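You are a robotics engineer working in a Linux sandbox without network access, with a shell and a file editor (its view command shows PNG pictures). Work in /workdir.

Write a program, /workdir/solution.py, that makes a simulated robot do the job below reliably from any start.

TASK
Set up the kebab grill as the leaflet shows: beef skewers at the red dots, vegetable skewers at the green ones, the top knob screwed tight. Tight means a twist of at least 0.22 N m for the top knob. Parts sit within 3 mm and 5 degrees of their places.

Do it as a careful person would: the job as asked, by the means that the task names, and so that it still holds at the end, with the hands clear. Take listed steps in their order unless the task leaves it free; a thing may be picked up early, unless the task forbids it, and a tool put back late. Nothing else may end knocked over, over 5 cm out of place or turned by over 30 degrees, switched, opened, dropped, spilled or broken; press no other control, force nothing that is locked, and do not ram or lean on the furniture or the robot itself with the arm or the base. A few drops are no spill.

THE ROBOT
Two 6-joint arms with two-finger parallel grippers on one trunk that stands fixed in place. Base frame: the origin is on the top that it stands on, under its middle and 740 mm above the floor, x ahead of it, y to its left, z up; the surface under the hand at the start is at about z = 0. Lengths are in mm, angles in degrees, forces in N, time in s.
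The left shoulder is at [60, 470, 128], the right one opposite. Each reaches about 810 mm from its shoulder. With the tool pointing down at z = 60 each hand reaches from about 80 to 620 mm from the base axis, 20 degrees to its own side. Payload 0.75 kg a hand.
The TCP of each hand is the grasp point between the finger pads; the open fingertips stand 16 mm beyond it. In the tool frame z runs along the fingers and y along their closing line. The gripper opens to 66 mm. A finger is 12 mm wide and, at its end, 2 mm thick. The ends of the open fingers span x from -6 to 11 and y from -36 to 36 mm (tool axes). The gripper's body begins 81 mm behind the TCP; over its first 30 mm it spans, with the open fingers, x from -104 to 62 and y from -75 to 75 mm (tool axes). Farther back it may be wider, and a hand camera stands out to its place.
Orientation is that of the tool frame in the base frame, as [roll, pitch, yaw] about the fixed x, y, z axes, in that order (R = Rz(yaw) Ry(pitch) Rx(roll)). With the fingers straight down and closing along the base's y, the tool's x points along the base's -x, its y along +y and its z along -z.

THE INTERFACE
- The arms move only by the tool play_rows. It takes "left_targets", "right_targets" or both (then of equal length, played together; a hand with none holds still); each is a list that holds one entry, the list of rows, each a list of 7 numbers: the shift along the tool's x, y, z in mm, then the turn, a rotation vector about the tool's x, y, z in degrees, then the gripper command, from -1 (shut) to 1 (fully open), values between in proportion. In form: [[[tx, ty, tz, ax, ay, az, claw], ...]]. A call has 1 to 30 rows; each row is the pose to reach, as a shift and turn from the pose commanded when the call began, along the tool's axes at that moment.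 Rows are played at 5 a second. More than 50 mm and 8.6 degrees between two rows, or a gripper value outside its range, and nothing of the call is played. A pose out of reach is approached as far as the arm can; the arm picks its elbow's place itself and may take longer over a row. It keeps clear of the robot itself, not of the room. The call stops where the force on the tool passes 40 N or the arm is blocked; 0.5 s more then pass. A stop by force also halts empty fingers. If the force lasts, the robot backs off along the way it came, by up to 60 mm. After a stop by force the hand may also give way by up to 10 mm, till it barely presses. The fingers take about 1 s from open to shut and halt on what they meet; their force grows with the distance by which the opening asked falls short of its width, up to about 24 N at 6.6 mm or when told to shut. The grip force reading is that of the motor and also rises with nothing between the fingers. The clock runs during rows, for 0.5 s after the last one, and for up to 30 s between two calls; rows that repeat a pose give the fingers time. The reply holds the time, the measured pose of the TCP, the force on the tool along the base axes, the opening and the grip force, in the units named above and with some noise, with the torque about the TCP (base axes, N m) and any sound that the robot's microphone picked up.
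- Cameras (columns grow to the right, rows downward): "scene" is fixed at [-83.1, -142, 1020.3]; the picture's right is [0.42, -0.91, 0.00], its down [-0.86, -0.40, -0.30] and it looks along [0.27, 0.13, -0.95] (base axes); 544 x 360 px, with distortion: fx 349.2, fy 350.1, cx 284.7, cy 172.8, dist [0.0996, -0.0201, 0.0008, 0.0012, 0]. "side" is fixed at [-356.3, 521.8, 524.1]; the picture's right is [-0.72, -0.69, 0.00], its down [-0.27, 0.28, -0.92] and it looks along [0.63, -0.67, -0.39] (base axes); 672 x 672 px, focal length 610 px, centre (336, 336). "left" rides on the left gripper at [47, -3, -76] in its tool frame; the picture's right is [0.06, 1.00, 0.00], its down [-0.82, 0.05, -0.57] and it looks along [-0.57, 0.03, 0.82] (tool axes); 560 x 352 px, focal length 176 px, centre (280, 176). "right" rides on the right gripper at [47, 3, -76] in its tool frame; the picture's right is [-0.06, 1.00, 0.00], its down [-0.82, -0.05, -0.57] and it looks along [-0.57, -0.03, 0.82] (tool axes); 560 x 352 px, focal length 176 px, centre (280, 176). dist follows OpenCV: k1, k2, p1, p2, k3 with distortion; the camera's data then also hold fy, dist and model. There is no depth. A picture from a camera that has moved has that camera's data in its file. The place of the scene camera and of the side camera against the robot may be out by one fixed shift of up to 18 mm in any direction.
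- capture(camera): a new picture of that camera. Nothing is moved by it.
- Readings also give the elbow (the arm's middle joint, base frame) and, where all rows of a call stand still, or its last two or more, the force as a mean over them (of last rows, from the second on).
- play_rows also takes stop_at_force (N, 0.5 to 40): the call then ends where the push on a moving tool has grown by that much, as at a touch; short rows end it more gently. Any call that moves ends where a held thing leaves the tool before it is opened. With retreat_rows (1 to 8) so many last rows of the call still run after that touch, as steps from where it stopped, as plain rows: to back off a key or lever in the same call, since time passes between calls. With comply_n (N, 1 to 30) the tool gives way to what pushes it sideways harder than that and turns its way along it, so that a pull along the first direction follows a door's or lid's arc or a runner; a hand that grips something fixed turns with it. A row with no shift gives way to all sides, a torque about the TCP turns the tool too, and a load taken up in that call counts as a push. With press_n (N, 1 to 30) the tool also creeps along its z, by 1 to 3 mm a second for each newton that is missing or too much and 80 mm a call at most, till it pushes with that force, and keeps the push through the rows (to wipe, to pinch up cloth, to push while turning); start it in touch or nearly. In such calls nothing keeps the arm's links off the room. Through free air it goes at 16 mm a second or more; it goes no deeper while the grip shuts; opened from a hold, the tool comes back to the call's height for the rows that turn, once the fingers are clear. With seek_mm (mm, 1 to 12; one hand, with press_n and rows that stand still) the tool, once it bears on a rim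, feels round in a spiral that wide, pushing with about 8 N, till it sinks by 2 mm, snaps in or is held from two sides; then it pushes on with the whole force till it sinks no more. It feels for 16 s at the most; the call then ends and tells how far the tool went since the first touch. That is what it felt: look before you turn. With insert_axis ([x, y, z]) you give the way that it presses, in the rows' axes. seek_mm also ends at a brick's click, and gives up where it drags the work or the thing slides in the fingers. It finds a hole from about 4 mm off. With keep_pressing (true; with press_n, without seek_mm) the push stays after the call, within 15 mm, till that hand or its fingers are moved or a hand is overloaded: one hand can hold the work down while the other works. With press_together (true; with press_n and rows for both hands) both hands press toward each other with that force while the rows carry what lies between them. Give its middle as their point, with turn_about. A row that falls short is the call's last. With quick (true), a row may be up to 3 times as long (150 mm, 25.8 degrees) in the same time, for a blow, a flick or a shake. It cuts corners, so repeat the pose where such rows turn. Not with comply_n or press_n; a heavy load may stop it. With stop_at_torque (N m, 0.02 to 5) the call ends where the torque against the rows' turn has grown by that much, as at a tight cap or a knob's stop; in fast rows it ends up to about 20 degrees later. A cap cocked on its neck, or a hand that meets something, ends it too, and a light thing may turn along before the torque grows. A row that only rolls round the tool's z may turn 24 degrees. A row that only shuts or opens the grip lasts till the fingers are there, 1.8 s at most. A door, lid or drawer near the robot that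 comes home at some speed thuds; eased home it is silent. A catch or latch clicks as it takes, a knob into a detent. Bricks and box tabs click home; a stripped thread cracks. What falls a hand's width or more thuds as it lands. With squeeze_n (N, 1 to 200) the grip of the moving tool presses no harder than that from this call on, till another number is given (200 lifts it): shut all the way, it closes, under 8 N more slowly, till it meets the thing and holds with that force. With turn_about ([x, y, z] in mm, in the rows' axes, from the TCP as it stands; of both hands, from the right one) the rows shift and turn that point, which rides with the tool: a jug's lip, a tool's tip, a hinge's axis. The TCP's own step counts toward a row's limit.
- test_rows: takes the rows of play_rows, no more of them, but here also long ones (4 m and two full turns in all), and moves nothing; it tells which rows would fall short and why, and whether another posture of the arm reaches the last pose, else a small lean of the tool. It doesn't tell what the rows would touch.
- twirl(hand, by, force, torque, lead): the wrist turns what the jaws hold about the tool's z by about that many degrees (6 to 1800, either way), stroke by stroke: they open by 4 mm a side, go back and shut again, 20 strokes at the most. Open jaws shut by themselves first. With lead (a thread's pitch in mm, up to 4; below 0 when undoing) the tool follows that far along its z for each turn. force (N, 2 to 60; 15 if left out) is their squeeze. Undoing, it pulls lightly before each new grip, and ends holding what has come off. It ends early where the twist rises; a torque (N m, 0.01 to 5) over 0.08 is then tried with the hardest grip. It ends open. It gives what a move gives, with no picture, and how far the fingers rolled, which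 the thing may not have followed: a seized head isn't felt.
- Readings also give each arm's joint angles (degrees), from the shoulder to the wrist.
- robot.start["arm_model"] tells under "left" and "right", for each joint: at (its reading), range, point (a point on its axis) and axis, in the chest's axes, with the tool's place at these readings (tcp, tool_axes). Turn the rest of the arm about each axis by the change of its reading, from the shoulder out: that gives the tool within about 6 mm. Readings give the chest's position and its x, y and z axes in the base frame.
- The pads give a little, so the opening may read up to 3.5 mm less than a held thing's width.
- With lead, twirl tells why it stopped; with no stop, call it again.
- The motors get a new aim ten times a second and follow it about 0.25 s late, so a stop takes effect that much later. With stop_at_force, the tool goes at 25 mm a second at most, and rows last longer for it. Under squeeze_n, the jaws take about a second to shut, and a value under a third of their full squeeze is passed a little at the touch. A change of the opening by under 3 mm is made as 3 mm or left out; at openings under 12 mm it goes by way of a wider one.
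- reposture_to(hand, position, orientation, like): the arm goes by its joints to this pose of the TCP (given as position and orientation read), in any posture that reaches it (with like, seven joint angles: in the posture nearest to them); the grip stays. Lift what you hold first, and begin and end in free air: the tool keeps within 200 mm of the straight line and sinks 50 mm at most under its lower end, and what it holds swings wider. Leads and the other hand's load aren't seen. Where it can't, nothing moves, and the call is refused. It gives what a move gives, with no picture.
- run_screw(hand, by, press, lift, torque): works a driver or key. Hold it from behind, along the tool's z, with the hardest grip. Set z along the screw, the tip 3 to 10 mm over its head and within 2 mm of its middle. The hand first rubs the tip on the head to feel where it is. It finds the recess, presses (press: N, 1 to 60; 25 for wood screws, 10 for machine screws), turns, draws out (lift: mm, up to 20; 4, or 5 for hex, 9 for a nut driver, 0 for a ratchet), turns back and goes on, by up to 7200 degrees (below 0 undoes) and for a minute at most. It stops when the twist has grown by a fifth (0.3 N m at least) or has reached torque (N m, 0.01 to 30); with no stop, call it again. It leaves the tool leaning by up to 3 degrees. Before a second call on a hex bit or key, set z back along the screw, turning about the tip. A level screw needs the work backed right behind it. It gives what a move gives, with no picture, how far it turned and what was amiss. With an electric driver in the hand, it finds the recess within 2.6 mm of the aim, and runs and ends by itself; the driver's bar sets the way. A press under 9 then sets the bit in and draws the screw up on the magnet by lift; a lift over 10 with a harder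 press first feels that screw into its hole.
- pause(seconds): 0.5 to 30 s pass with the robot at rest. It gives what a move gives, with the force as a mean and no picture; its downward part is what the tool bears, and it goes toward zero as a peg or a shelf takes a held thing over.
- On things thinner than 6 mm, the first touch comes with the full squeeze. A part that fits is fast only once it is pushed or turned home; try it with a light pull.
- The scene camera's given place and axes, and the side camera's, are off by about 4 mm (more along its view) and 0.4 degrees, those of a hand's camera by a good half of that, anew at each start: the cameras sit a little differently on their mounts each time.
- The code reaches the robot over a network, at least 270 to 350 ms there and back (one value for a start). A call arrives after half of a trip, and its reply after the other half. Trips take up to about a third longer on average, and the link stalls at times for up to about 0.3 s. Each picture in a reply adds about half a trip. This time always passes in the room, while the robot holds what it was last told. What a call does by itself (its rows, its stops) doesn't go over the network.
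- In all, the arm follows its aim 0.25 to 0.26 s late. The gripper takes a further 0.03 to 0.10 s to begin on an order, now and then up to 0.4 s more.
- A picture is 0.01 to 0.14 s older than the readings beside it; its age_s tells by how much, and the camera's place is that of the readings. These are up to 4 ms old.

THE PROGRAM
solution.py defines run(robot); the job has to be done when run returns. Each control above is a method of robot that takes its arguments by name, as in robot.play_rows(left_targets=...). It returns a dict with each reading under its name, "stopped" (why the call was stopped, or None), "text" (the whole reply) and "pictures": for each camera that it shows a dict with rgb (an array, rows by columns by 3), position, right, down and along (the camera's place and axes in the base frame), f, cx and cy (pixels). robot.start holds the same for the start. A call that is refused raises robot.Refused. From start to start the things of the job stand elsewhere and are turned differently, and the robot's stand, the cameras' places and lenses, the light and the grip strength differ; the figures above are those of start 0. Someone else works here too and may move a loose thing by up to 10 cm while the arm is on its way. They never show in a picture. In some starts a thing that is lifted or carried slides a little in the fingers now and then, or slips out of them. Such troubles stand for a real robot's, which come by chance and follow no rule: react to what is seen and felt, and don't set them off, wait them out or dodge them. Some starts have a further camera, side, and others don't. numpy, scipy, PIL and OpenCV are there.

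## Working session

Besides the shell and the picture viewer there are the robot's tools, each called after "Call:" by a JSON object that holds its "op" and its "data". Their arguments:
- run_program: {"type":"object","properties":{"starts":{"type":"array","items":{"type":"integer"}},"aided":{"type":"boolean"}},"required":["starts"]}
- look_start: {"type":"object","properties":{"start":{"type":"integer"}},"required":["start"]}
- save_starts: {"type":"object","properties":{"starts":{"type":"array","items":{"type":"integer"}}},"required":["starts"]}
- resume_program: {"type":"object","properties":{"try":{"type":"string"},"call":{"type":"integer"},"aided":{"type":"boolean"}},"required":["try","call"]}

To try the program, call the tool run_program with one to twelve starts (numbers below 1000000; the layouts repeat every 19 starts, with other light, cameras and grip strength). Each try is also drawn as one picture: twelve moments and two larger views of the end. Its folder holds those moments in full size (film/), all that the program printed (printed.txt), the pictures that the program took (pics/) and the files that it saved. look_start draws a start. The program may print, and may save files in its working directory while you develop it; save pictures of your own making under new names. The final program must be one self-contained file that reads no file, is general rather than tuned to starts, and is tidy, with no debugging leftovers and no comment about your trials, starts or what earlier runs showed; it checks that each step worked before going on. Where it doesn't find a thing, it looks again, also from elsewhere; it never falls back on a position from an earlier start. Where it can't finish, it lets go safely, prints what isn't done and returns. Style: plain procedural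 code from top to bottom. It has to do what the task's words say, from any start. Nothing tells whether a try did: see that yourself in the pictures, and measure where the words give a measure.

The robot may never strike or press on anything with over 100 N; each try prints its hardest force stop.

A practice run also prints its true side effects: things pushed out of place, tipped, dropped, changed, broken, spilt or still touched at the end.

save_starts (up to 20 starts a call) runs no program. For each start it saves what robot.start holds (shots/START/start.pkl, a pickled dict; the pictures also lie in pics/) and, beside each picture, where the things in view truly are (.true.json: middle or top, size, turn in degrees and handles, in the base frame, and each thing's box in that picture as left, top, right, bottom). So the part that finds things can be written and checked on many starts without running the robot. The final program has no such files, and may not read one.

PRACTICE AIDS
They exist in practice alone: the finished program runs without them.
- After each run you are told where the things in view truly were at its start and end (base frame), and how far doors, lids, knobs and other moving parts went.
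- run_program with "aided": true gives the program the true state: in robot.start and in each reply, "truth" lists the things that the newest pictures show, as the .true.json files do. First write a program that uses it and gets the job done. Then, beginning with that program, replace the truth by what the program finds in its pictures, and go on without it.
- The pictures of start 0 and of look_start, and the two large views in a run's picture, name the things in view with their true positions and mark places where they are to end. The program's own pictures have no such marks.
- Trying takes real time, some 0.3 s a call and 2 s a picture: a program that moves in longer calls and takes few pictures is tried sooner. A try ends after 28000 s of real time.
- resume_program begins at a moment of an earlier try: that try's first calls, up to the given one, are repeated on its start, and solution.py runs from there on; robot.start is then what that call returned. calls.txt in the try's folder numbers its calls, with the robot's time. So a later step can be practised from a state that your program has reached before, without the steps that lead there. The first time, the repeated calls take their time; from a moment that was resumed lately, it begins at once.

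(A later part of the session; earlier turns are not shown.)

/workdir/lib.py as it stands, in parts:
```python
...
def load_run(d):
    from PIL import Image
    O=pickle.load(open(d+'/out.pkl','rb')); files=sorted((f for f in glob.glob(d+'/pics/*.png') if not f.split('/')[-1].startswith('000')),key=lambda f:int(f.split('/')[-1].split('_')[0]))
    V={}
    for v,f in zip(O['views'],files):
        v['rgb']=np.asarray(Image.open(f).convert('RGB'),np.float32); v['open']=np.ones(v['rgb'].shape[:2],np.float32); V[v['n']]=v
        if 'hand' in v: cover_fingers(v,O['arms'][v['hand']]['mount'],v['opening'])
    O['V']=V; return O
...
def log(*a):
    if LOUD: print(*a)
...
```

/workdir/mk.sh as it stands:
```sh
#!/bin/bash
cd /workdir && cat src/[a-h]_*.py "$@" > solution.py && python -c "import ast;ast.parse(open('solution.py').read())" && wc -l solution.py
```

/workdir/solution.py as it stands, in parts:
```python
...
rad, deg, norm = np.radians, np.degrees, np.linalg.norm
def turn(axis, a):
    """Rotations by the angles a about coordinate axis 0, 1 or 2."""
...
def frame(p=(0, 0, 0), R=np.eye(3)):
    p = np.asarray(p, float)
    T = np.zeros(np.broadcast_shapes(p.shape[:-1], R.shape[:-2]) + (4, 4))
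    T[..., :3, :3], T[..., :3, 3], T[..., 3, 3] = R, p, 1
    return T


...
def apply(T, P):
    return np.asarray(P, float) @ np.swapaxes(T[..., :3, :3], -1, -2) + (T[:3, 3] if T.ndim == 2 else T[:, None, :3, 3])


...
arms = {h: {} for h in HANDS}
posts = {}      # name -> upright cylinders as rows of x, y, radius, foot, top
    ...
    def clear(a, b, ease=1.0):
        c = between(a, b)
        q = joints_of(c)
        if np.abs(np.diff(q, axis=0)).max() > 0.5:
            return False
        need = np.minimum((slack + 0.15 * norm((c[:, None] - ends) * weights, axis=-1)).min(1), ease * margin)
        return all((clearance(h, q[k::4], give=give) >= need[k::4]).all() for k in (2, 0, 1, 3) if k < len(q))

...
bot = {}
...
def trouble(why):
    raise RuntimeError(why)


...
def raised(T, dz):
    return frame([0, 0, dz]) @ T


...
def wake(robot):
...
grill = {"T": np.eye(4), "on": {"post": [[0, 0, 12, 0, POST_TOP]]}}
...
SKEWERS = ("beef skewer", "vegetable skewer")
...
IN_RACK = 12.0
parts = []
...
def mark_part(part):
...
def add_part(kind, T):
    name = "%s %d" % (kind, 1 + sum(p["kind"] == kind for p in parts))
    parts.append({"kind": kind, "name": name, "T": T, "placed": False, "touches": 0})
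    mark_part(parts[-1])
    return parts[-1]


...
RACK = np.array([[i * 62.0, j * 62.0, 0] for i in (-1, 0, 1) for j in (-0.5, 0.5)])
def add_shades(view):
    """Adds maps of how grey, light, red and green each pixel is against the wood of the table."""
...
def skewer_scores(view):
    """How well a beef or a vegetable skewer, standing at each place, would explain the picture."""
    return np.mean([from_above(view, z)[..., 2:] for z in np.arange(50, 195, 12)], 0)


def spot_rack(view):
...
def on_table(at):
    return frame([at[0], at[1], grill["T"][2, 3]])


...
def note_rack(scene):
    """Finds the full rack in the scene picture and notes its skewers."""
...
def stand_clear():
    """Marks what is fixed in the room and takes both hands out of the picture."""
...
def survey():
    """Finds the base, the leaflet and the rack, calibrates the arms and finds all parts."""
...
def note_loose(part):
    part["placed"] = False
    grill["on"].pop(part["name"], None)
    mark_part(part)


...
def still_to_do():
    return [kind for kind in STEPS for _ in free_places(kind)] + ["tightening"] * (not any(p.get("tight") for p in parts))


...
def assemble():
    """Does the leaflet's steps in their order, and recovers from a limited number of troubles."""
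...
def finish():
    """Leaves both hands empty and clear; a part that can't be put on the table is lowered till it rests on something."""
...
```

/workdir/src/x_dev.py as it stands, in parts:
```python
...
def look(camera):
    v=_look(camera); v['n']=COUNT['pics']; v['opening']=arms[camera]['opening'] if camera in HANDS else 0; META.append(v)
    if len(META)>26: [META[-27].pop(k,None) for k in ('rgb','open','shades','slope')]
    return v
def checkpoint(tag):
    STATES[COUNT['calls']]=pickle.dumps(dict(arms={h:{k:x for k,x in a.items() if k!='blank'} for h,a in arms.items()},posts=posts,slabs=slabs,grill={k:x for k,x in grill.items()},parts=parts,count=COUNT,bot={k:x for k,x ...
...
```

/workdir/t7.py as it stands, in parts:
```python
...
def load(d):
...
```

```bash
cd /workdir && cat > src/y_scen2.py <<'E'
import json,glob as _g
FAULT={}
def which(robot):
    p=np.array(robot.start['pictures']['scene']['position'])
    for f in _g.glob('/workdir/shots/3*/pics/000_scene.json'):
        if norm(np.array(json.load(open(f))['position'])-p)<0.5: return int(f.split('/')[3])
    return -1
_lower=lower
def lower(h,part,seat):
    if part['kind']=='star' and FAULT.get('yaw'):
        a=FAULT.pop('yaw'); log('FAULT yaw',a); seat=seat@frame(R=turn(2,rad(a)))
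    return _lower(h,part,seat)
_check=check_rings
def check_rings(star):
    _check(star)
    if FAULT.pop('rings',0): log('FAULT rings'); note_loose(star); trouble('forced')
_do=do_step
def do_step(kind):
    n=sum(p['placed'] for p in parts if p['kind'] in SKEWERS)
    if kind in SKEWERS and n in FAULT.get('rack',{}):
        D=FAULT['rack'].pop(n); R=bot['rack']; M=frame(R[:3,3]+[D[0],D[1],0],turn(2,rad(D[2])))@frame(-R[:3,3]); log('FAULT rack',str(D))
        bot['rack']=M@R; posts['rack']=np.array([[*p[:2], r, 0, top] for r, top in ((11, 38), (36, 9)) for p in apply(bot['rack'], RACK)])
        for p in parts:
            if 'slot' in p: p['T']=frame(apply(M,p['T'][:3,3])); mark_part(p)
    return _do(kind)
def dev_main(robot):
    FAULT.update({301:{'yaw':9},302:{'yaw':-9},303:{'rings':1},304:{'rack':{0:(40,50,15),3:(-30,60,0),5:(50,-20,0)}},305:{'yaw':13,'rack':{1:(-40,40,-20)}}}.get(which(robot),{}))
    wake(robot); log('FAULTS',str(FAULT))
    try:
        stand_clear(); survey(); log('survey',' '.join('%s%d,%d'%(p['name'][:2],*p['T'][:2,3]) for p in parts)); checkpoint('survey')
        assemble()
    except RuntimeError as why: log('STOP',why); print('Stopped:',why)
    finish(); look('scene')
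    print("Not done: " + ", ".join(still_to_do()) if still_to_do() else "done")
E
cat > t97.py <<'E'
# survey replay with the new rack code
from lib import *
import lib
for d in sys.argv[1:]:
    O=load_run(d); V=O['V']
    S=pickle.loads(O['states'][min(O['states'])]); posts.clear(); posts.update(S['posts']); grill.update(S['grill']); arms.update(S['arms']); parts.clear()
    views=[v for n,v in V.items() if n<=22 and v.get('sight') is not None]
    scene=[v for n,v in V.items() if n<=views[-1]['n']+2 and 'hand' not in v][-1]
    t0=time.time()
    bot["rack"] = spot_rack(skewer_scores([add_shades(V[1])]), RACK, frame([350, 0, 0]), 420); r0=bot['rack'][:2,3]
    for k, slot in enumerate(RACK): add_part(SKEWERS[k // 3], raised(on_table(apply(bot["rack"], slot)), IN_RACK))["slot"] = slot
    ok=note_rack([scene]+views,420)
    tr=O['truth'].get(scene['n'])
    err=[min(norm(np.array(t['centre'][:2])-p['T'][:2,3]) for t in tr if t['name']==p['kind']) for p in parts] if tr else ''
    print(d,ok,r0,bot['rack'][:2,3],np.round(err) if tr else '','%.1fs'%(time.time()-t0),flush=True)
E
(python t97.py runs/014_* > /tmp/o1 &  python t97.py runs/012_* > /tmp/o2; wait; cat /tmp/o1 /tmp/o2); ./mk.sh src/x_dev.py src/y_scen2.py; python -c "import ast;ast.parse(open('solution.py').read())"; python -m pyflakes solution.py 2>&1 | head
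```

```text
runs/014_start100 True [397.5 175. ] [387.5 217.5] [2. 3. 4. 5. 1. 5.] 4.2s
runs/014_start104 True [345. 220.] [337.5 222.5] [6. 6. 4. 6. 4. 6.] 4.5s
runs/014_start105 True [295.  277.5] [292.5 287.5] [4. 7. 6. 6. 6. 4.] 3.9s
runs/014_start107 True [272.5 230. ] [275.  227.5] [1. 1. 1. 1. 1. 2.] 4.1s
runs/014_start110 True [182.5 330. ] [192.5 317.5] [6. 7. 5. 6. 7. 5.] 4.5s
runs/014_start111 True [252.5 197.5] [260.  212.5] [2. 3. 3. 2. 2. 1.] 4.2s
runs/014_start113 True [307.5 275. ] [290. 260.] [7. 6. 6. 6. 7. 7.] 4.4s
runs/014_start115 True [287.5 330. ] [277.5 312.5] [ 9.  9.  9.  9. 10.  9.] 4.6s
runs/014_start121 True [267.5 272.5] [277.5 270. ] [10.  9.  9.  8. 10.  9.] 3.9s
runs/012_start0 True [255. 245.] [255. 235.] [6. 5. 5. 4. 6. 6.] 4.7s
runs/012_start21 True [332.5 240. ] [327.5 237.5] [7. 8. 8. 8. 7. 7.] 5.3s
runs/012_start23 True [267.5 277.5] [265.  287.5] [10.  9.  9.  9.  9. 10.] 4.0s
runs/012_start25 True [275. 265.] [282.5 245. ] [5. 3. 4. 5. 5. 3.] 5.1s
runs/012_start27 True [302.5 270. ] [295.  282.5] [1. 3. 4. 3. 3. 5.] 4.1s
runs/012_start32 True [265.  252.5] [275. 235.] [2. 2. 2. 2. 3. 2.] 4.4s
runs/012_start33 True [330. 235.] [305. 235.] [4. 6. 5. 5. 5. 3.] 5.0s
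runs/012_start36 True [262.5 197.5] [272.5 205. ] [2. 4. 4. 4. 3. 3.] 4.2s
runs/012_start49 True [345. 270.] [350. 295.] [7. 8. 7. 7. 8. 8.] 3.9s
2277 solution.py
python3.13: No module named pyflakes
```

```bash
cd /workdir && cp -r src bak/src_015
```

```text
(no output)
```

Call:
{"op": "run_program", "data": {"starts": [100,111,366,301,302,303,304,305,306], "aided": true}}

```text
start 100: the program ran to its end; ended at 1587 s after 651 calls; force stops 0; side effects: none; picture: runs/019_start100/film.png
truly, at the start (base frame, mm): kebab grill base middle [273.0, -16.0, 127.0], turned -93.0 degrees; heater collar middle [452.0, -255.0, 10.0], turned -86.0 degrees; heater guard middle [456.0, -38.0, 82.0], turned 142.0 degrees; drip cup middle [202.0, -194.0, 21.0], turned 65.0 degrees; beef skewer middle [316.0, 215.0, 107.0], turned -62.0 degrees; drip cup middle [174.0, -292.0, 21.0], turned 10.0 degrees; vegetable skewer middle [345.0, 161.0, 107.0], turned -62.0 degrees; drip cup middle [290.0, -184.0, 21.0], turned -98.0 degrees; beef skewer middle [399.0, 189.0, 107.0], turned -62.0 degrees; drip cup middle [318.0, -268.0, 21.0], turned -103.0 degrees; vegetable skewer middle [371.0, 244.0, 107.0], turned -62.0 degrees; drip cup middle [378.0, -172.0, 21.0], turned -99.0 degrees; beef skewer middle [425.0, 273.0, 107.0], turned -62.0 degrees; drip cup middle [246.0, -275.0, 21.0], turned -91.0 degrees; vegetable skewer middle [454.0, 218.0, 107.0], turned -62.0 degrees; top star middle [604.0, 172.0, 8.0], turned 64.0 degrees
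truly, at the end (base frame, mm): kebab grill base middle [273.0, -15.0, 127.0], turned -93.0 degrees; heater collar middle [274.0, -16.0, 55.0], turned -106.0 degrees; heater guard middle [274.0, -17.0, 139.0], turned 130.0 degrees; drip cup middle [306.0, 35.0, 66.0], turned -21.0 degrees; beef skewer middle [306.0, 37.0, 155.0], turned -73.0 degrees; drip cup middle [333.0, -19.0, 66.0], turned -58.0 degrees; vegetable skewer middle [241.0, -66.0, 155.0], turned -88.0 degrees; drip cup middle [300.0, -69.0, 66.0], turned 179.0 degrees; beef skewer middle [213.0, -13.0, 155.0], turned -88.0 degrees; drip cup middle [246.0, 39.0, 66.0], turned 7.0 degrees; vegetable skewer middle [333.0, -16.0, 155.0], turned -98.0 degrees; drip cup middle [213.0, -12.0, 66.0], turned 57.0 degrees; beef skewer middle [301.0, -68.0, 155.0], turned -25.0 degrees; drip cup middle [240.0, -65.0, 66.0], turned 56.0 degrees; vegetable skewer middle [244.0, 38.0, 155.0], turned -98.0 degrees; top star middle [273.0, -15.0, 230.0], turned 26.0 degrees
Trying again: the cup isn't where it was
done
real 3332 cpu 79+4 MB 446

start 111: the program ran to its end; ended at 1531 s after 672 calls; force stops 0; side effects: none; picture: runs/019_start111/film.png
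truly, at the start (base frame, mm): kebab grill base middle [296.0, 19.0, 127.0], turned -97.0 degrees; heater collar middle [408.0, -173.0, 10.0], turned -93.0 degrees; heater guard middle [468.0, -7.0, 82.0], turned -88.0 degrees; drip cup middle [296.0, -159.0, 21.0], turned -130.0 degrees; beef skewer middle [199.0, 250.0, 107.0], turned -95.0 degrees; drip cup middle [180.0, -186.0, 21.0], turned 146.0 degrees; vegetable skewer middle [194.0, 188.0, 107.0], turned -95.0 degrees; drip cup middle [258.0, -284.0, 21.0], turned -45.0 degrees; beef skewer middle [255.0, 182.0, 107.0], turned -95.0 degrees; drip cup middle [164.0, -365.0, 21.0], turned 68.0 degrees; vegetable skewer middle [261.0, 244.0, 107.0], turned -95.0 degrees; drip cup middle [353.0, -264.0, 21.0], turned -106.0 degrees; beef skewer middle [323.0, 239.0, 107.0], turned -95.0 degrees; drip cup middle [342.0, -366.0, 21.0], turned 18.0 degrees; vegetable skewer middle [317.0, 177.0, 107.0], turned -95.0 degrees; top star middle [519.0, 143.0, 8.0], turned -27.0 degrees
truly, at the end (base frame, mm): kebab grill base middle [295.0, 19.0, 127.0], turned -97.0 degrees; heater collar middle [296.0, 19.0, 55.0], turned -116.0 degrees; heater guard middle [296.0, 18.0, 139.0], turned -92.0 degrees; drip cup middle [259.0, -29.0, 66.0], turned 120.0 degrees; beef skewer middle [329.0, 66.0, 155.0], turned 166.0 degrees; drip cup middle [331.0, 66.0, 66.0], turned 46.0 degrees; vegetable skewer middle [270.0, 75.0, 155.0], turned -126.0 degrees; drip cup middle [355.0, 12.0, 66.0], turned -137.0 degrees; beef skewer middle [235.0, 24.0, 155.0], turned -25.0 degrees; drip cup middle [319.0, -36.0, 66.0], turned -9.0 degrees; vegetable skewer middle [357.0, 13.0, 155.0], turned -41.0 degrees; drip cup middle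 [236.0, 27.0, 66.0], turned 52.0 degrees; beef skewer middle [321.0, -38.0, 155.0], turned -33.0 degrees; drip cup middle [272.0, 75.0, 66.0], turned 168.0 degrees; vegetable skewer middle [261.0, -31.0, 155.0], turned -21.0 degrees; top star middle [295.0, 18.0, 230.0], turned -37.0 degrees
done
real 3027 cpu 73+4 MB 440

start 366: the program ran to its end; ended at 1428 s after 599 calls; force stops 0; side effects: none; picture: runs/019_start366/film.png
truly, at the start (base frame, mm): kebab grill base middle [273.0, -16.0, 127.0], turned -94.0 degrees; heater collar middle [452.0, -255.0, 10.0], turned -86.0 degrees; heater guard middle [456.0, -38.0, 82.0], turned 142.0 degrees; drip cup middle [202.0, -194.0, 21.0], turned 65.0 degrees; beef skewer middle [316.0, 215.0, 107.0], turned -62.0 degrees; drip cup middle [174.0, -292.0, 21.0], turned 10.0 degrees; vegetable skewer middle [345.0, 160.0, 107.0], turned -62.0 degrees; drip cup middle [290.0, -184.0, 21.0], turned -98.0 degrees; beef skewer middle [399.0, 189.0, 107.0], turned -62.0 degrees; drip cup middle [318.0, -268.0, 21.0], turned -103.0 degrees; vegetable skewer middle [371.0, 244.0, 107.0], turned -62.0 degrees; drip cup middle [378.0, -173.0, 21.0], turned -99.0 degrees; beef skewer middle [426.0, 273.0, 107.0], turned -62.0 degrees; drip cup middle [246.0, -275.0, 21.0], turned -91.0 degrees; vegetable skewer middle [454.0, 218.0, 107.0], turned -62.0 degrees; top star middle [604.0, 172.0, 8.0], turned 64.0 degrees
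truly, at the end (base frame, mm): kebab grill base middle [273.0, -16.0, 127.0], turned -94.0 degrees; heater collar middle [274.0, -16.0, 55.0], turned -100.0 degrees; heater guard middle [274.0, -17.0, 139.0], turned 130.0 degrees; drip cup middle [306.0, 35.0, 66.0], turned -22.0 degrees; beef skewer middle [305.0, 37.0, 155.0], turned -72.0 degrees; drip cup middle [213.0, -11.0, 66.0], turned 117.0 degrees; vegetable skewer middle [331.0, -18.0, 155.0], turned -83.0 degrees; drip cup middle [300.0, -69.0, 66.0], turned -124.0 degrees; beef skewer middle [212.0, -13.0, 155.0], turned -94.0 degrees; drip cup middle [246.0, 39.0, 66.0], turned 6.0 degrees; vegetable skewer middle [241.0, -66.0, 155.0], turned -87.0 degrees; drip cup middle [333.0, -19.0, 66.0], turned -127.0 degrees; beef skewer middle [301.0, -68.0, 155.0], turned -27.0 degrees; drip cup middle [240.0, -65.0, 66.0], turned 54.0 degrees; vegetable skewer middle [244.0, 38.0, 155.0], turned -98.0 degrees; top star middle [272.0, -16.0, 230.0], turned 26.0 degrees
done
real 2873 cpu 68+4 MB 445

start 301: the program ran to its end; ended at 849 s after 327 calls; force stops 1, the hardest at 43 N; side effects: none; picture: runs/019_start301/film.png
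truly, at the start (base frame, mm): kebab grill base middle [296.0, 19.0, 127.0], turned -97.0 degrees; heater collar middle [408.0, -173.0, 10.0], turned -93.0 degrees; heater guard middle [468.0, -7.0, 82.0], turned -88.0 degrees; drip cup middle [296.0, -159.0, 21.0], turned -130.0 degrees; beef skewer middle [199.0, 250.0, 107.0], turned -95.0 degrees; drip cup middle [180.0, -186.0, 21.0], turned 146.0 degrees; vegetable skewer middle [194.0, 188.0, 107.0], turned -95.0 degrees; drip cup middle [258.0, -284.0, 21.0], turned -45.0 degrees; beef skewer middle [255.0, 182.0, 107.0], turned -95.0 degrees; drip cup middle [164.0, -365.0, 21.0], turned 68.0 degrees; vegetable skewer middle [261.0, 244.0, 107.0], turned -95.0 degrees; drip cup middle [353.0, -264.0, 21.0], turned -106.0 degrees; beef skewer middle [323.0, 239.0, 107.0], turned -95.0 degrees; drip cup middle [342.0, -366.0, 21.0], turned 18.0 degrees; vegetable skewer middle [317.0, 177.0, 107.0], turned -95.0 degrees; top star middle [519.0, 143.0, 8.0], turned -27.0 degrees
truly, at the end (base frame, mm): kebab grill base middle [296.0, 19.0, 127.0], turned -97.0 degrees; heater collar middle [295.0, 18.0, 55.0], turned -126.0 degrees; heater guard middle [295.0, 18.0, 139.0], turned -83.0 degrees; drip cup middle [236.0, 26.0, 66.0], turned 2.0 degrees; beef skewer middle [199.0, 250.0, 107.0], turned -95.0 degrees; drip cup middle [332.0, 66.0, 66.0], turned 69.0 degrees; vegetable skewer middle [194.0, 188.0, 107.0], turned -95.0 degrees; drip cup middle [195.0, -328.0, 18.0], turned -76.0 degrees; beef skewer middle [255.0, 182.0, 107.0], turned -95.0 degrees; drip cup middle [259.0, -28.0, 66.0], turned -69.0 degrees; vegetable skewer middle [261.0, 244.0, 107.0], turned -95.0 degrees; drip cup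 middle [355.0, 12.0, 66.0], turned -142.0 degrees; beef skewer middle [323.0, 239.0, 107.0], turned -95.0 degrees; drip cup middle [272.0, 74.0, 66.0], turned 172.0 degrees; vegetable skewer middle [317.0, 177.0, 107.0], turned -95.0 degrees; top star middle [519.0, 143.0, 8.0], turned -27.0 degrees
Trying again: a move was stopped in row 8 (right hand): the held thing left the tool; the commanded pose is now the measured one
Trying again: the cup isn't where it was
Trying again: there is no room to take the cup
Trying again: there is no room to take the cup
Trying again: there is no room to take the cup
Trying again: there is no room to take the cup
Trying again: there is no room to take the cup
Trying again: there is no room to take the cup
Trying again: a move was stopped in row 1 (right hand): the force on the tool passed its limit at 43 N (the readings are from after the stop); the commanded pose is now the measured one
Trying again: there is no room to take the cup
Trying again: there is no room to take the cup
Trying again: there is no room to take the cup
Trying again: there is no room to take the cup
Not done: cup, beef skewer, beef skewer, beef skewer, vegetable skewer, vegetable skewer, vegetable skewer, star, knob, tightening
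real 1263 cpu 106+4 MB 474

start 302: the program ran to its end; ended at 847 s after 328 calls; force stops 0; side effects: none; picture: runs/019_start302/film.png
truly, at the start (base frame, mm): kebab grill base middle [295.0, -14.0, 127.0], turned -100.0 degrees; heater collar middle [432.0, -214.0, 10.0], turned -71.0 degrees; heater guard middle [468.0, 5.0, 82.0], turned -79.0 degrees; drip cup middle [240.0, -204.0, 21.0], turned -86.0 degrees; beef skewer middle [205.0, 231.0, 107.0], turned -85.0 degrees; drip cup middle [443.0, -365.0, 21.0], turned -71.0 degrees; vegetable skewer middle [210.0, 169.0, 107.0], turned -85.0 degrees; drip cup middle [346.0, -344.0, 21.0], turned -14.0 degrees; beef skewer middle [272.0, 174.0, 107.0], turned -85.0 degrees; drip cup middle [342.0, -240.0, 21.0], turned -164.0 degrees; vegetable skewer middle [267.0, 236.0, 107.0], turned -85.0 degrees; drip cup middle [219.0, -313.0, 21.0], turned -26.0 degrees; beef skewer middle [329.0, 241.0, 107.0], turned -85.0 degrees; drip cup middle [113.0, -207.0, 21.0], turned -178.0 degrees; vegetable skewer middle [334.0, 179.0, 107.0], turned -85.0 degrees; top star middle [527.0, 205.0, 8.0], turned 10.0 degrees
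truly, at the end (base frame, mm): kebab grill base middle [296.0, -15.0, 127.0], turned -100.0 degrees; heater collar middle [296.0, -15.0, 55.0], turned -62.0 degrees; heater guard middle [297.0, -15.0, 139.0], turned -77.0 degrees; drip cup middle [335.0, 30.0, 66.0], turned 179.0 degrees; beef skewer middle [205.0, 231.0, 107.0], turned -85.0 degrees; drip cup middle [237.0, -4.0, 66.0], turned -4.0 degrees; vegetable skewer middle [210.0, 169.0, 107.0], turned -85.0 degrees; drip cup middle [304.0, -399.0, 19.0], turned -55.0 degrees; beef skewer middle [272.0, 174.0, 107.0], turned -85.0 degrees; drip cup middle [355.0, -25.0, 66.0], turned 112.0 degrees; vegetable skewer middle [267.0, 236.0, 107.0], turned -85.0 degrees; drip cup middle [275.0, 42.0, 66.0], turned 74.0 degrees; beef skewer middle [329.0, 241.0, 107.0], turned -85.0 degrees; drip cup middle [80.0, -260.0, 18.0], turned 152.0 degrees; vegetable skewer middle [334.0, 179.0, 107.0], turned -85.0 degrees; top star middle [527.0, 205.0, 8.0], turned 10.0 degrees
Trying again: a move was stopped in row 8 (left hand): the held thing left the tool; the commanded pose is now the measured one
Trying again: a move was stopped in row 8 (right hand): the held thing left the tool; the commanded pose is now the measured one
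Trying again: there is no room to take the cup
Trying again: there is no room to take the cup
Trying again: there is no room to take the cup
Trying again: there is no room to take the cup
Trying again: there is no room to take the cup
Trying again: there is no room to take the cup
Trying again: there is no room to take the cup
Trying again: there is no room to take the cup
Trying again: there is no room to take the cup
Trying again: there is no room to take the cup
Trying again: there is no room to take the cup
Not done: cup, cup, beef skewer, beef skewer, beef skewer, vegetable skewer, vegetable skewer, vegetable skewer, star, knob, tightening
real 1250 cpu 102+6 MB 532

start 303: the program ran to its end; ended at 2201 s after 954 calls; force stops 0; side effects: none; picture: runs/019_start303/film.png
truly, at the start (base frame, mm): kebab grill base middle [234.0, 17.0, 127.0], turned 39.0 degrees; heater collar middle [430.0, -221.0, 10.0], turned 43.0 degrees; heater guard middle [462.0, 0.0, 82.0], turned -171.0 degrees; drip cup middle [244.0, -201.0, 21.0], turned 104.0 degrees; beef skewer middle [235.0, 292.0, 107.0], turned -92.0 degrees; drip cup middle [96.0, -224.0, 21.0], turned -84.0 degrees; vegetable skewer middle [233.0, 230.0, 107.0], turned -92.0 degrees; drip cup middle [349.0, -180.0, 21.0], turned -90.0 degrees; beef skewer middle [295.0, 227.0, 107.0], turned -92.0 degrees; drip cup middle [383.0, -328.0, 21.0], turned 166.0 degrees; vegetable skewer middle [297.0, 289.0, 107.0], turned -92.0 degrees; drip cup middle [469.0, -390.0, 21.0], turned -151.0 degrees; beef skewer middle [359.0, 287.0, 107.0], turned -92.0 degrees; drip cup middle [222.0, -381.0, 21.0], turned 93.0 degrees; vegetable skewer middle [357.0, 225.0, 107.0], turned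 -92.0 degrees; top star middle [477.0, 129.0, 8.0], turned -8.0 degrees
truly, at the end (base frame, mm): kebab grill base middle [234.0, 17.0, 127.0], turned 39.0 degrees; heater collar middle [234.0, 16.0, 55.0], turned 108.0 degrees; heater guard middle [235.0, 15.0, 139.0], turned -160.0 degrees; drip cup middle [212.0, -39.0, 66.0], turned -35.0 degrees; beef skewer middle [256.0, 70.0, 155.0], turned 170.0 degrees; drip cup middle [256.0, 73.0, 66.0], turned -129.0 degrees; vegetable skewer middle [199.0, 64.0, 155.0], turned -134.0 degrees; drip cup middle [174.0, 8.0, 66.0], turned -3.0 degrees; beef skewer middle [174.0, 11.0, 155.0], turned -93.0 degrees; drip cup middle [196.0, 64.0, 66.0], turned -43.0 degrees; vegetable skewer middle [293.0, 24.0, 155.0], turned -89.0 degrees; drip cup middle [294.0, 26.0, 66.0], turned -80.0 degrees; beef skewer middle [270.0, -32.0, 155.0], turned 133.0 degrees; drip cup middle [272.0, -30.0, 66.0], turned 63.0 degrees; vegetable skewer middle [208.0, -39.0, 155.0], turned 174.0 degrees; top star middle [234.0, 16.0, 230.0], turned 36.0 degrees
Trying again: the cup isn't where it was
Trying again: the star doesn't go on
Trying again: forced
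Trying again: the star isn't seen on its seat
done
real 4153 cpu 115+5 MB 444

start 304: the program ran to its end; ended at 1765 s after 726 calls; force stops 0; side effects: none; picture: runs/019_start304/film.png
truly, at the start (base frame, mm): kebab grill base middle [310.0, -8.0, 127.0], turned -89.0 degrees; heater collar middle [470.0, -192.0, 10.0], turned -79.0 degrees; heater guard middle [482.0, 81.0, 82.0], turned 88.0 degrees; drip cup middle [157.0, -282.0, 21.0], turned -40.0 degrees; beef skewer middle [181.0, 241.0, 107.0], turned -70.0 degrees; drip cup middle [235.0, -370.0, 21.0], turned 145.0 degrees; vegetable skewer middle [202.0, 183.0, 107.0], turned -70.0 degrees; drip cup middle [408.0, -336.0, 21.0], turned -175.0 degrees; beef skewer middle [260.0, 204.0, 107.0], turned -70.0 degrees; drip cup middle [245.0, -218.0, 21.0], turned 139.0 degrees; vegetable skewer middle [239.0, 262.0, 107.0], turned -70.0 degrees; drip cup middle [332.0, -214.0, 21.0], turned -30.0 degrees; beef skewer middle [298.0, 283.0, 107.0], turned -70.0 degrees; drip cup middle [143.0, -20.0, 21.0], turned -140.0 degrees; vegetable skewer middle [319.0, 225.0, 107.0], turned -70.0 degrees; top star middle [478.0, 204.0, 8.0], turned 101.0 degrees
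truly, at the end (base frame, mm): kebab grill base middle [310.0, -8.0, 127.0], turned -89.0 degrees; heater collar middle [311.0, -8.0, 55.0], turned 18.0 degrees; heater guard middle [311.0, -7.0, 139.0], turned 46.0 degrees; drip cup middle [370.0, -6.0, 66.0], turned -130.0 degrees; beef skewer middle [250.0, -11.0, 155.0], turned -99.0 degrees; drip cup middle [279.0, 44.0, 66.0], turned -83.0 degrees; vegetable skewer middle [370.0, -4.0, 155.0], turned -146.0 degrees; drip cup middle [340.0, -59.0, 66.0], turned 120.0 degrees; beef skewer middle [338.0, 46.0, 155.0], turned -64.0 degrees; drip cup middle [249.0, -8.0, 66.0], turned -120.0 degrees; vegetable skewer middle [277.0, 43.0, 155.0], turned -120.0 degrees; drip cup middle [281.0, -61.0, 66.0], turned -111.0 degrees; beef skewer middle [343.0, -58.0, 155.0], turned -11.0 degrees; drip cup middle [340.0, 45.0, 66.0], turned -178.0 degrees; vegetable skewer middle [283.0, -60.0, 155.0], turned -13.0 degrees; top star middle [311.0, -8.0, 230.0], turned 91.0 degrees
Trying again: the beef skewer isn't where it was
Trying again: the left arm has no clear way back
Trying again: the vegetable skewer isn't where it was
Trying again: the vegetable skewer isn't where it was
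Trying again: the left arm has no clear way back
Trying again: the star isn't in the fingers
done
real 3569 cpu 112+4 MB 597

start 305: the program ran to its end; ended at 754 s after 305 calls; force stops 0; side effects: none; picture: runs/019_start305/film.png
truly, at the start (base frame, mm): kebab grill base middle [229.0, 104.0, 127.0], turned -93.0 degrees; heater collar middle [413.0, -183.0, 10.0], turned -82.0 degrees; heater guard middle [293.0, -71.0, 82.0], turned -75.0 degrees; drip cup middle [211.0, -90.0, 21.0], turned -132.0 degrees; beef skewer middle [208.0, 348.0, 107.0], turned -93.0 degrees; drip cup middle [88.0, -83.0, 21.0], turned 6.0 degrees; vegetable skewer middle [205.0, 287.0, 107.0], turned -93.0 degrees; drip cup middle [109.0, -185.0, 21.0], turned -110.0 degrees; beef skewer middle [266.0, 283.0, 107.0], turned -93.0 degrees; drip cup middle [190.0, -270.0, 21.0], turned -146.0 degrees; vegetable skewer middle [270.0, 345.0, 107.0], turned -93.0 degrees; drip cup middle [299.0, -152.0, 21.0], turned 64.0 degrees; beef skewer middle [331.0, 342.0, 107.0], turned -93.0 degrees; drip cup middle [301.0, -263.0, 21.0], turned -70.0 degrees; vegetable skewer middle [328.0, 280.0, 107.0], turned -93.0 degrees; top star middle [495.0, 261.0, 8.0], turned 78.0 degrees
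truly, at the end (base frame, mm): kebab grill base middle [229.0, 104.0, 127.0], turned -93.0 degrees; heater collar middle [229.0, 104.0, 55.0], turned -101.0 degrees; heater guard middle [229.0, 104.0, 139.0], turned -76.0 degrees; drip cup middle [202.0, 158.0, 66.0], turned -122.0 degrees; beef skewer middle [169.0, 105.0, 155.0], turned -128.0 degrees; drip cup middle [262.0, 155.0, 66.0], turned -1.0 degrees; vegetable skewer middle [210.0, 233.0, 107.0], turned -48.0 degrees; drip cup middle [289.0, 101.0, 66.0], turned -173.0 degrees; beef skewer middle [269.0, 253.0, 107.0], turned -72.0 degrees; drip cup middle [197.0, 54.0, 66.0], turned 20.0 degrees; vegetable skewer middle [250.0, 312.0, 107.0], turned -72.0 degrees; drip cup middle [256.0, 51.0, 66.0], turned -2.0 degrees; beef skewer middle [259.0, 156.0, 155.0], turned -107.0 degrees; drip cup middle [169.0, 108.0, 66.0], turned 97.0 degrees; vegetable skewer middle [328.0, 273.0, 107.0], turned -71.0 degrees; top star middle [495.0, 261.0, 8.0], turned 78.0 degrees
Trying again: the beef skewer isn't where it was
Trying again: the left arm has no clear way back
Trying again: the left arm has no clear way back
Trying again: the left arm has no clear way back
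Trying again: the left arm has no clear way back
Trying again: the left arm has no clear way back
Trying again: the left arm has no clear way back
Trying again: the left arm has no clear way back
Trying again: the left arm has no clear way back
Trying again: the left arm has no clear way back
Trying again: the left arm has no clear way back
Trying again: the left arm has no clear way back
Trying again: the left arm has no clear way back
While clearing up: the left arm has no clear way back
While clearing up: the left arm has no clear way back
Not done: beef skewer, vegetable skewer, vegetable skewer, vegetable skewer, star, knob, tightening
real 1185 cpu 75+3 MB 448

start 306: the program ran to its end; ended at 2054 s after 899 calls; force stops 0; side effects: none; picture: runs/019_start306/film.png
truly, at the start (base frame, mm): kebab grill base middle [240.0, 50.0, 127.0], turned 177.0 degrees; heater collar middle [397.0, -118.0, 10.0], turned 152.0 degrees; heater guard middle [450.0, 252.0, 82.0], turned -84.0 degrees; drip cup middle [332.0, -242.0, 21.0], turned 104.0 degrees; beef skewer middle [258.0, 266.0, 107.0], turned -89.0 degrees; drip cup middle [63.0, -281.0, 21.0], turned 78.0 degrees; vegetable skewer middle [259.0, 204.0, 107.0], turned -89.0 degrees; drip cup middle [234.0, -179.0, 21.0], turned -29.0 degrees; beef skewer middle [321.0, 205.0, 107.0], turned -89.0 degrees; drip cup middle [168.0, -285.0, 21.0], turned -28.0 degrees; vegetable skewer middle [320.0, 267.0, 107.0], turned -89.0 degrees; drip cup middle [418.0, -316.0, 21.0], turned -21.0 degrees; beef skewer middle [382.0, 267.0, 107.0], turned -89.0 degrees; drip cup middle [265.0, -367.0, 21.0], turned 57.0 degrees; vegetable skewer middle [383.0, 205.0, 107.0], turned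 -89.0 degrees; top star middle [522.0, 121.0, 8.0], turned -96.0 degrees
truly, at the end (base frame, mm): kebab grill base middle [240.0, 50.0, 127.0], turned 177.0 degrees; heater collar middle [240.0, 50.0, 55.0], turned 147.0 degrees; heater guard middle [240.0, 51.0, 139.0], turned -61.0 degrees; drip cup middle [186.0, 23.0, 66.0], turned -96.0 degrees; beef skewer middle [187.0, 21.0, 155.0], turned -103.0 degrees; drip cup middle [191.0, 83.0, 66.0], turned 86.0 degrees; vegetable skewer middle [190.0, 81.0, 155.0], turned -30.0 degrees; drip cup middle [244.0, 110.0, 66.0], turned 6.0 degrees; beef skewer middle [292.0, 17.0, 155.0], turned 46.0 degrees; drip cup middle [294.0, 77.0, 66.0], turned -133.0 degrees; vegetable skewer middle [293.0, 77.0, 155.0], turned -92.0 degrees; drip cup middle [236.0, -10.0, 66.0], turned 127.0 degrees; beef skewer middle [243.0, 109.0, 155.0], turned -100.0 degrees; drip cup middle [290.0, 16.0, 66.0], turned -5.0 degrees; vegetable skewer middle [238.0, -10.0, 155.0], turned -140.0 degrees; top star middle [241.0, 49.0, 230.0], turned -125.0 degrees
Trying again: a move was stopped in row 6 (right hand): the held thing left the tool; the commanded pose is now the measured one
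Trying again: the cup isn't where it was
Trying again: the cup isn't where it was
Trying again: a move was stopped in row 8 (right hand): the held thing left the tool; the commanded pose is now the measured one
Trying again: the beef skewer doesn't go on
Trying again: the star doesn't go on
done
real 4032 cpu 123+4 MB 488
```

```bash
cd /workdir; ls; wc -l src/*.py
```

```text
bak
d1.txt
d2.txt
dig.py
dimfit.py
dry.py
fake.py
lib.py
mk.sh
pics
replay.py
runs
shots
solution.py
src
start0
sub.py
t1.py
t10.py
t11.py
t12.py
t13.py
t14.py
t15.py
t16.py
t17.py
t18.py
t19.py
t2.py
t20.py
t21.py
t22.py
t23.py
t24.py
t25.py
t26.py
t27.py
t28.py
t29.py
t3.py
t30.py
t31.py
t32.py
t33.py
t34.py
t35.py
t36.py
t37.py
t38.py
t39.py
t4.py
t40.py
t41.py
t42.py
t43.py
t44.py
t45.py
t5.py
t50.py
t51.py
t52.py
t53.py
t54.py
t55.py
t56.py
t57.py
t58.py
t59.py
t6.py
t60.py
t61.py
t62.py
t63.py
t64.py
t65.py
t66.py
t67.py
t68.py
t69.py
t7.py
t70.py
t71.py
t72.py
t73.py
t74.py
t75.py
t76.py
t77.py
t78.py
t79.py
t8.py
t80.py
t81.py
t82.py
t83.py
t84.py
t85.py
t86.py
t87.py
t88.py
t89.py
t9.py
t90.py
t91.py
t92.py
t93.py
t94.py
t95.py
t96.py
t97.py
v.py
view
views003.pkl
views003b.pkl
   113 src/a_kin.py
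   165 src/b_plan.py
   159 src/c_see.py
   227 src/d_move.py
   122 src/e_cal.py
    33 src/exp2.py
    46 src/exp_common.py
   193 src/f_parts.py
   277 src/g_survey.py
   143 src/g_zlost.py
   802 src/h_work.py
   112 src/kin.py
    47 src/vis0.py
    65 src/x_cal.py
    46 src/x_data.py
    42 src/x_dev.py
    32 src/y_exp1.py
    62 src/y_exp2.py
    17 src/y_full.py
    70 src/y_scen.py
    34 src/y_scen2.py
  2807 total
```

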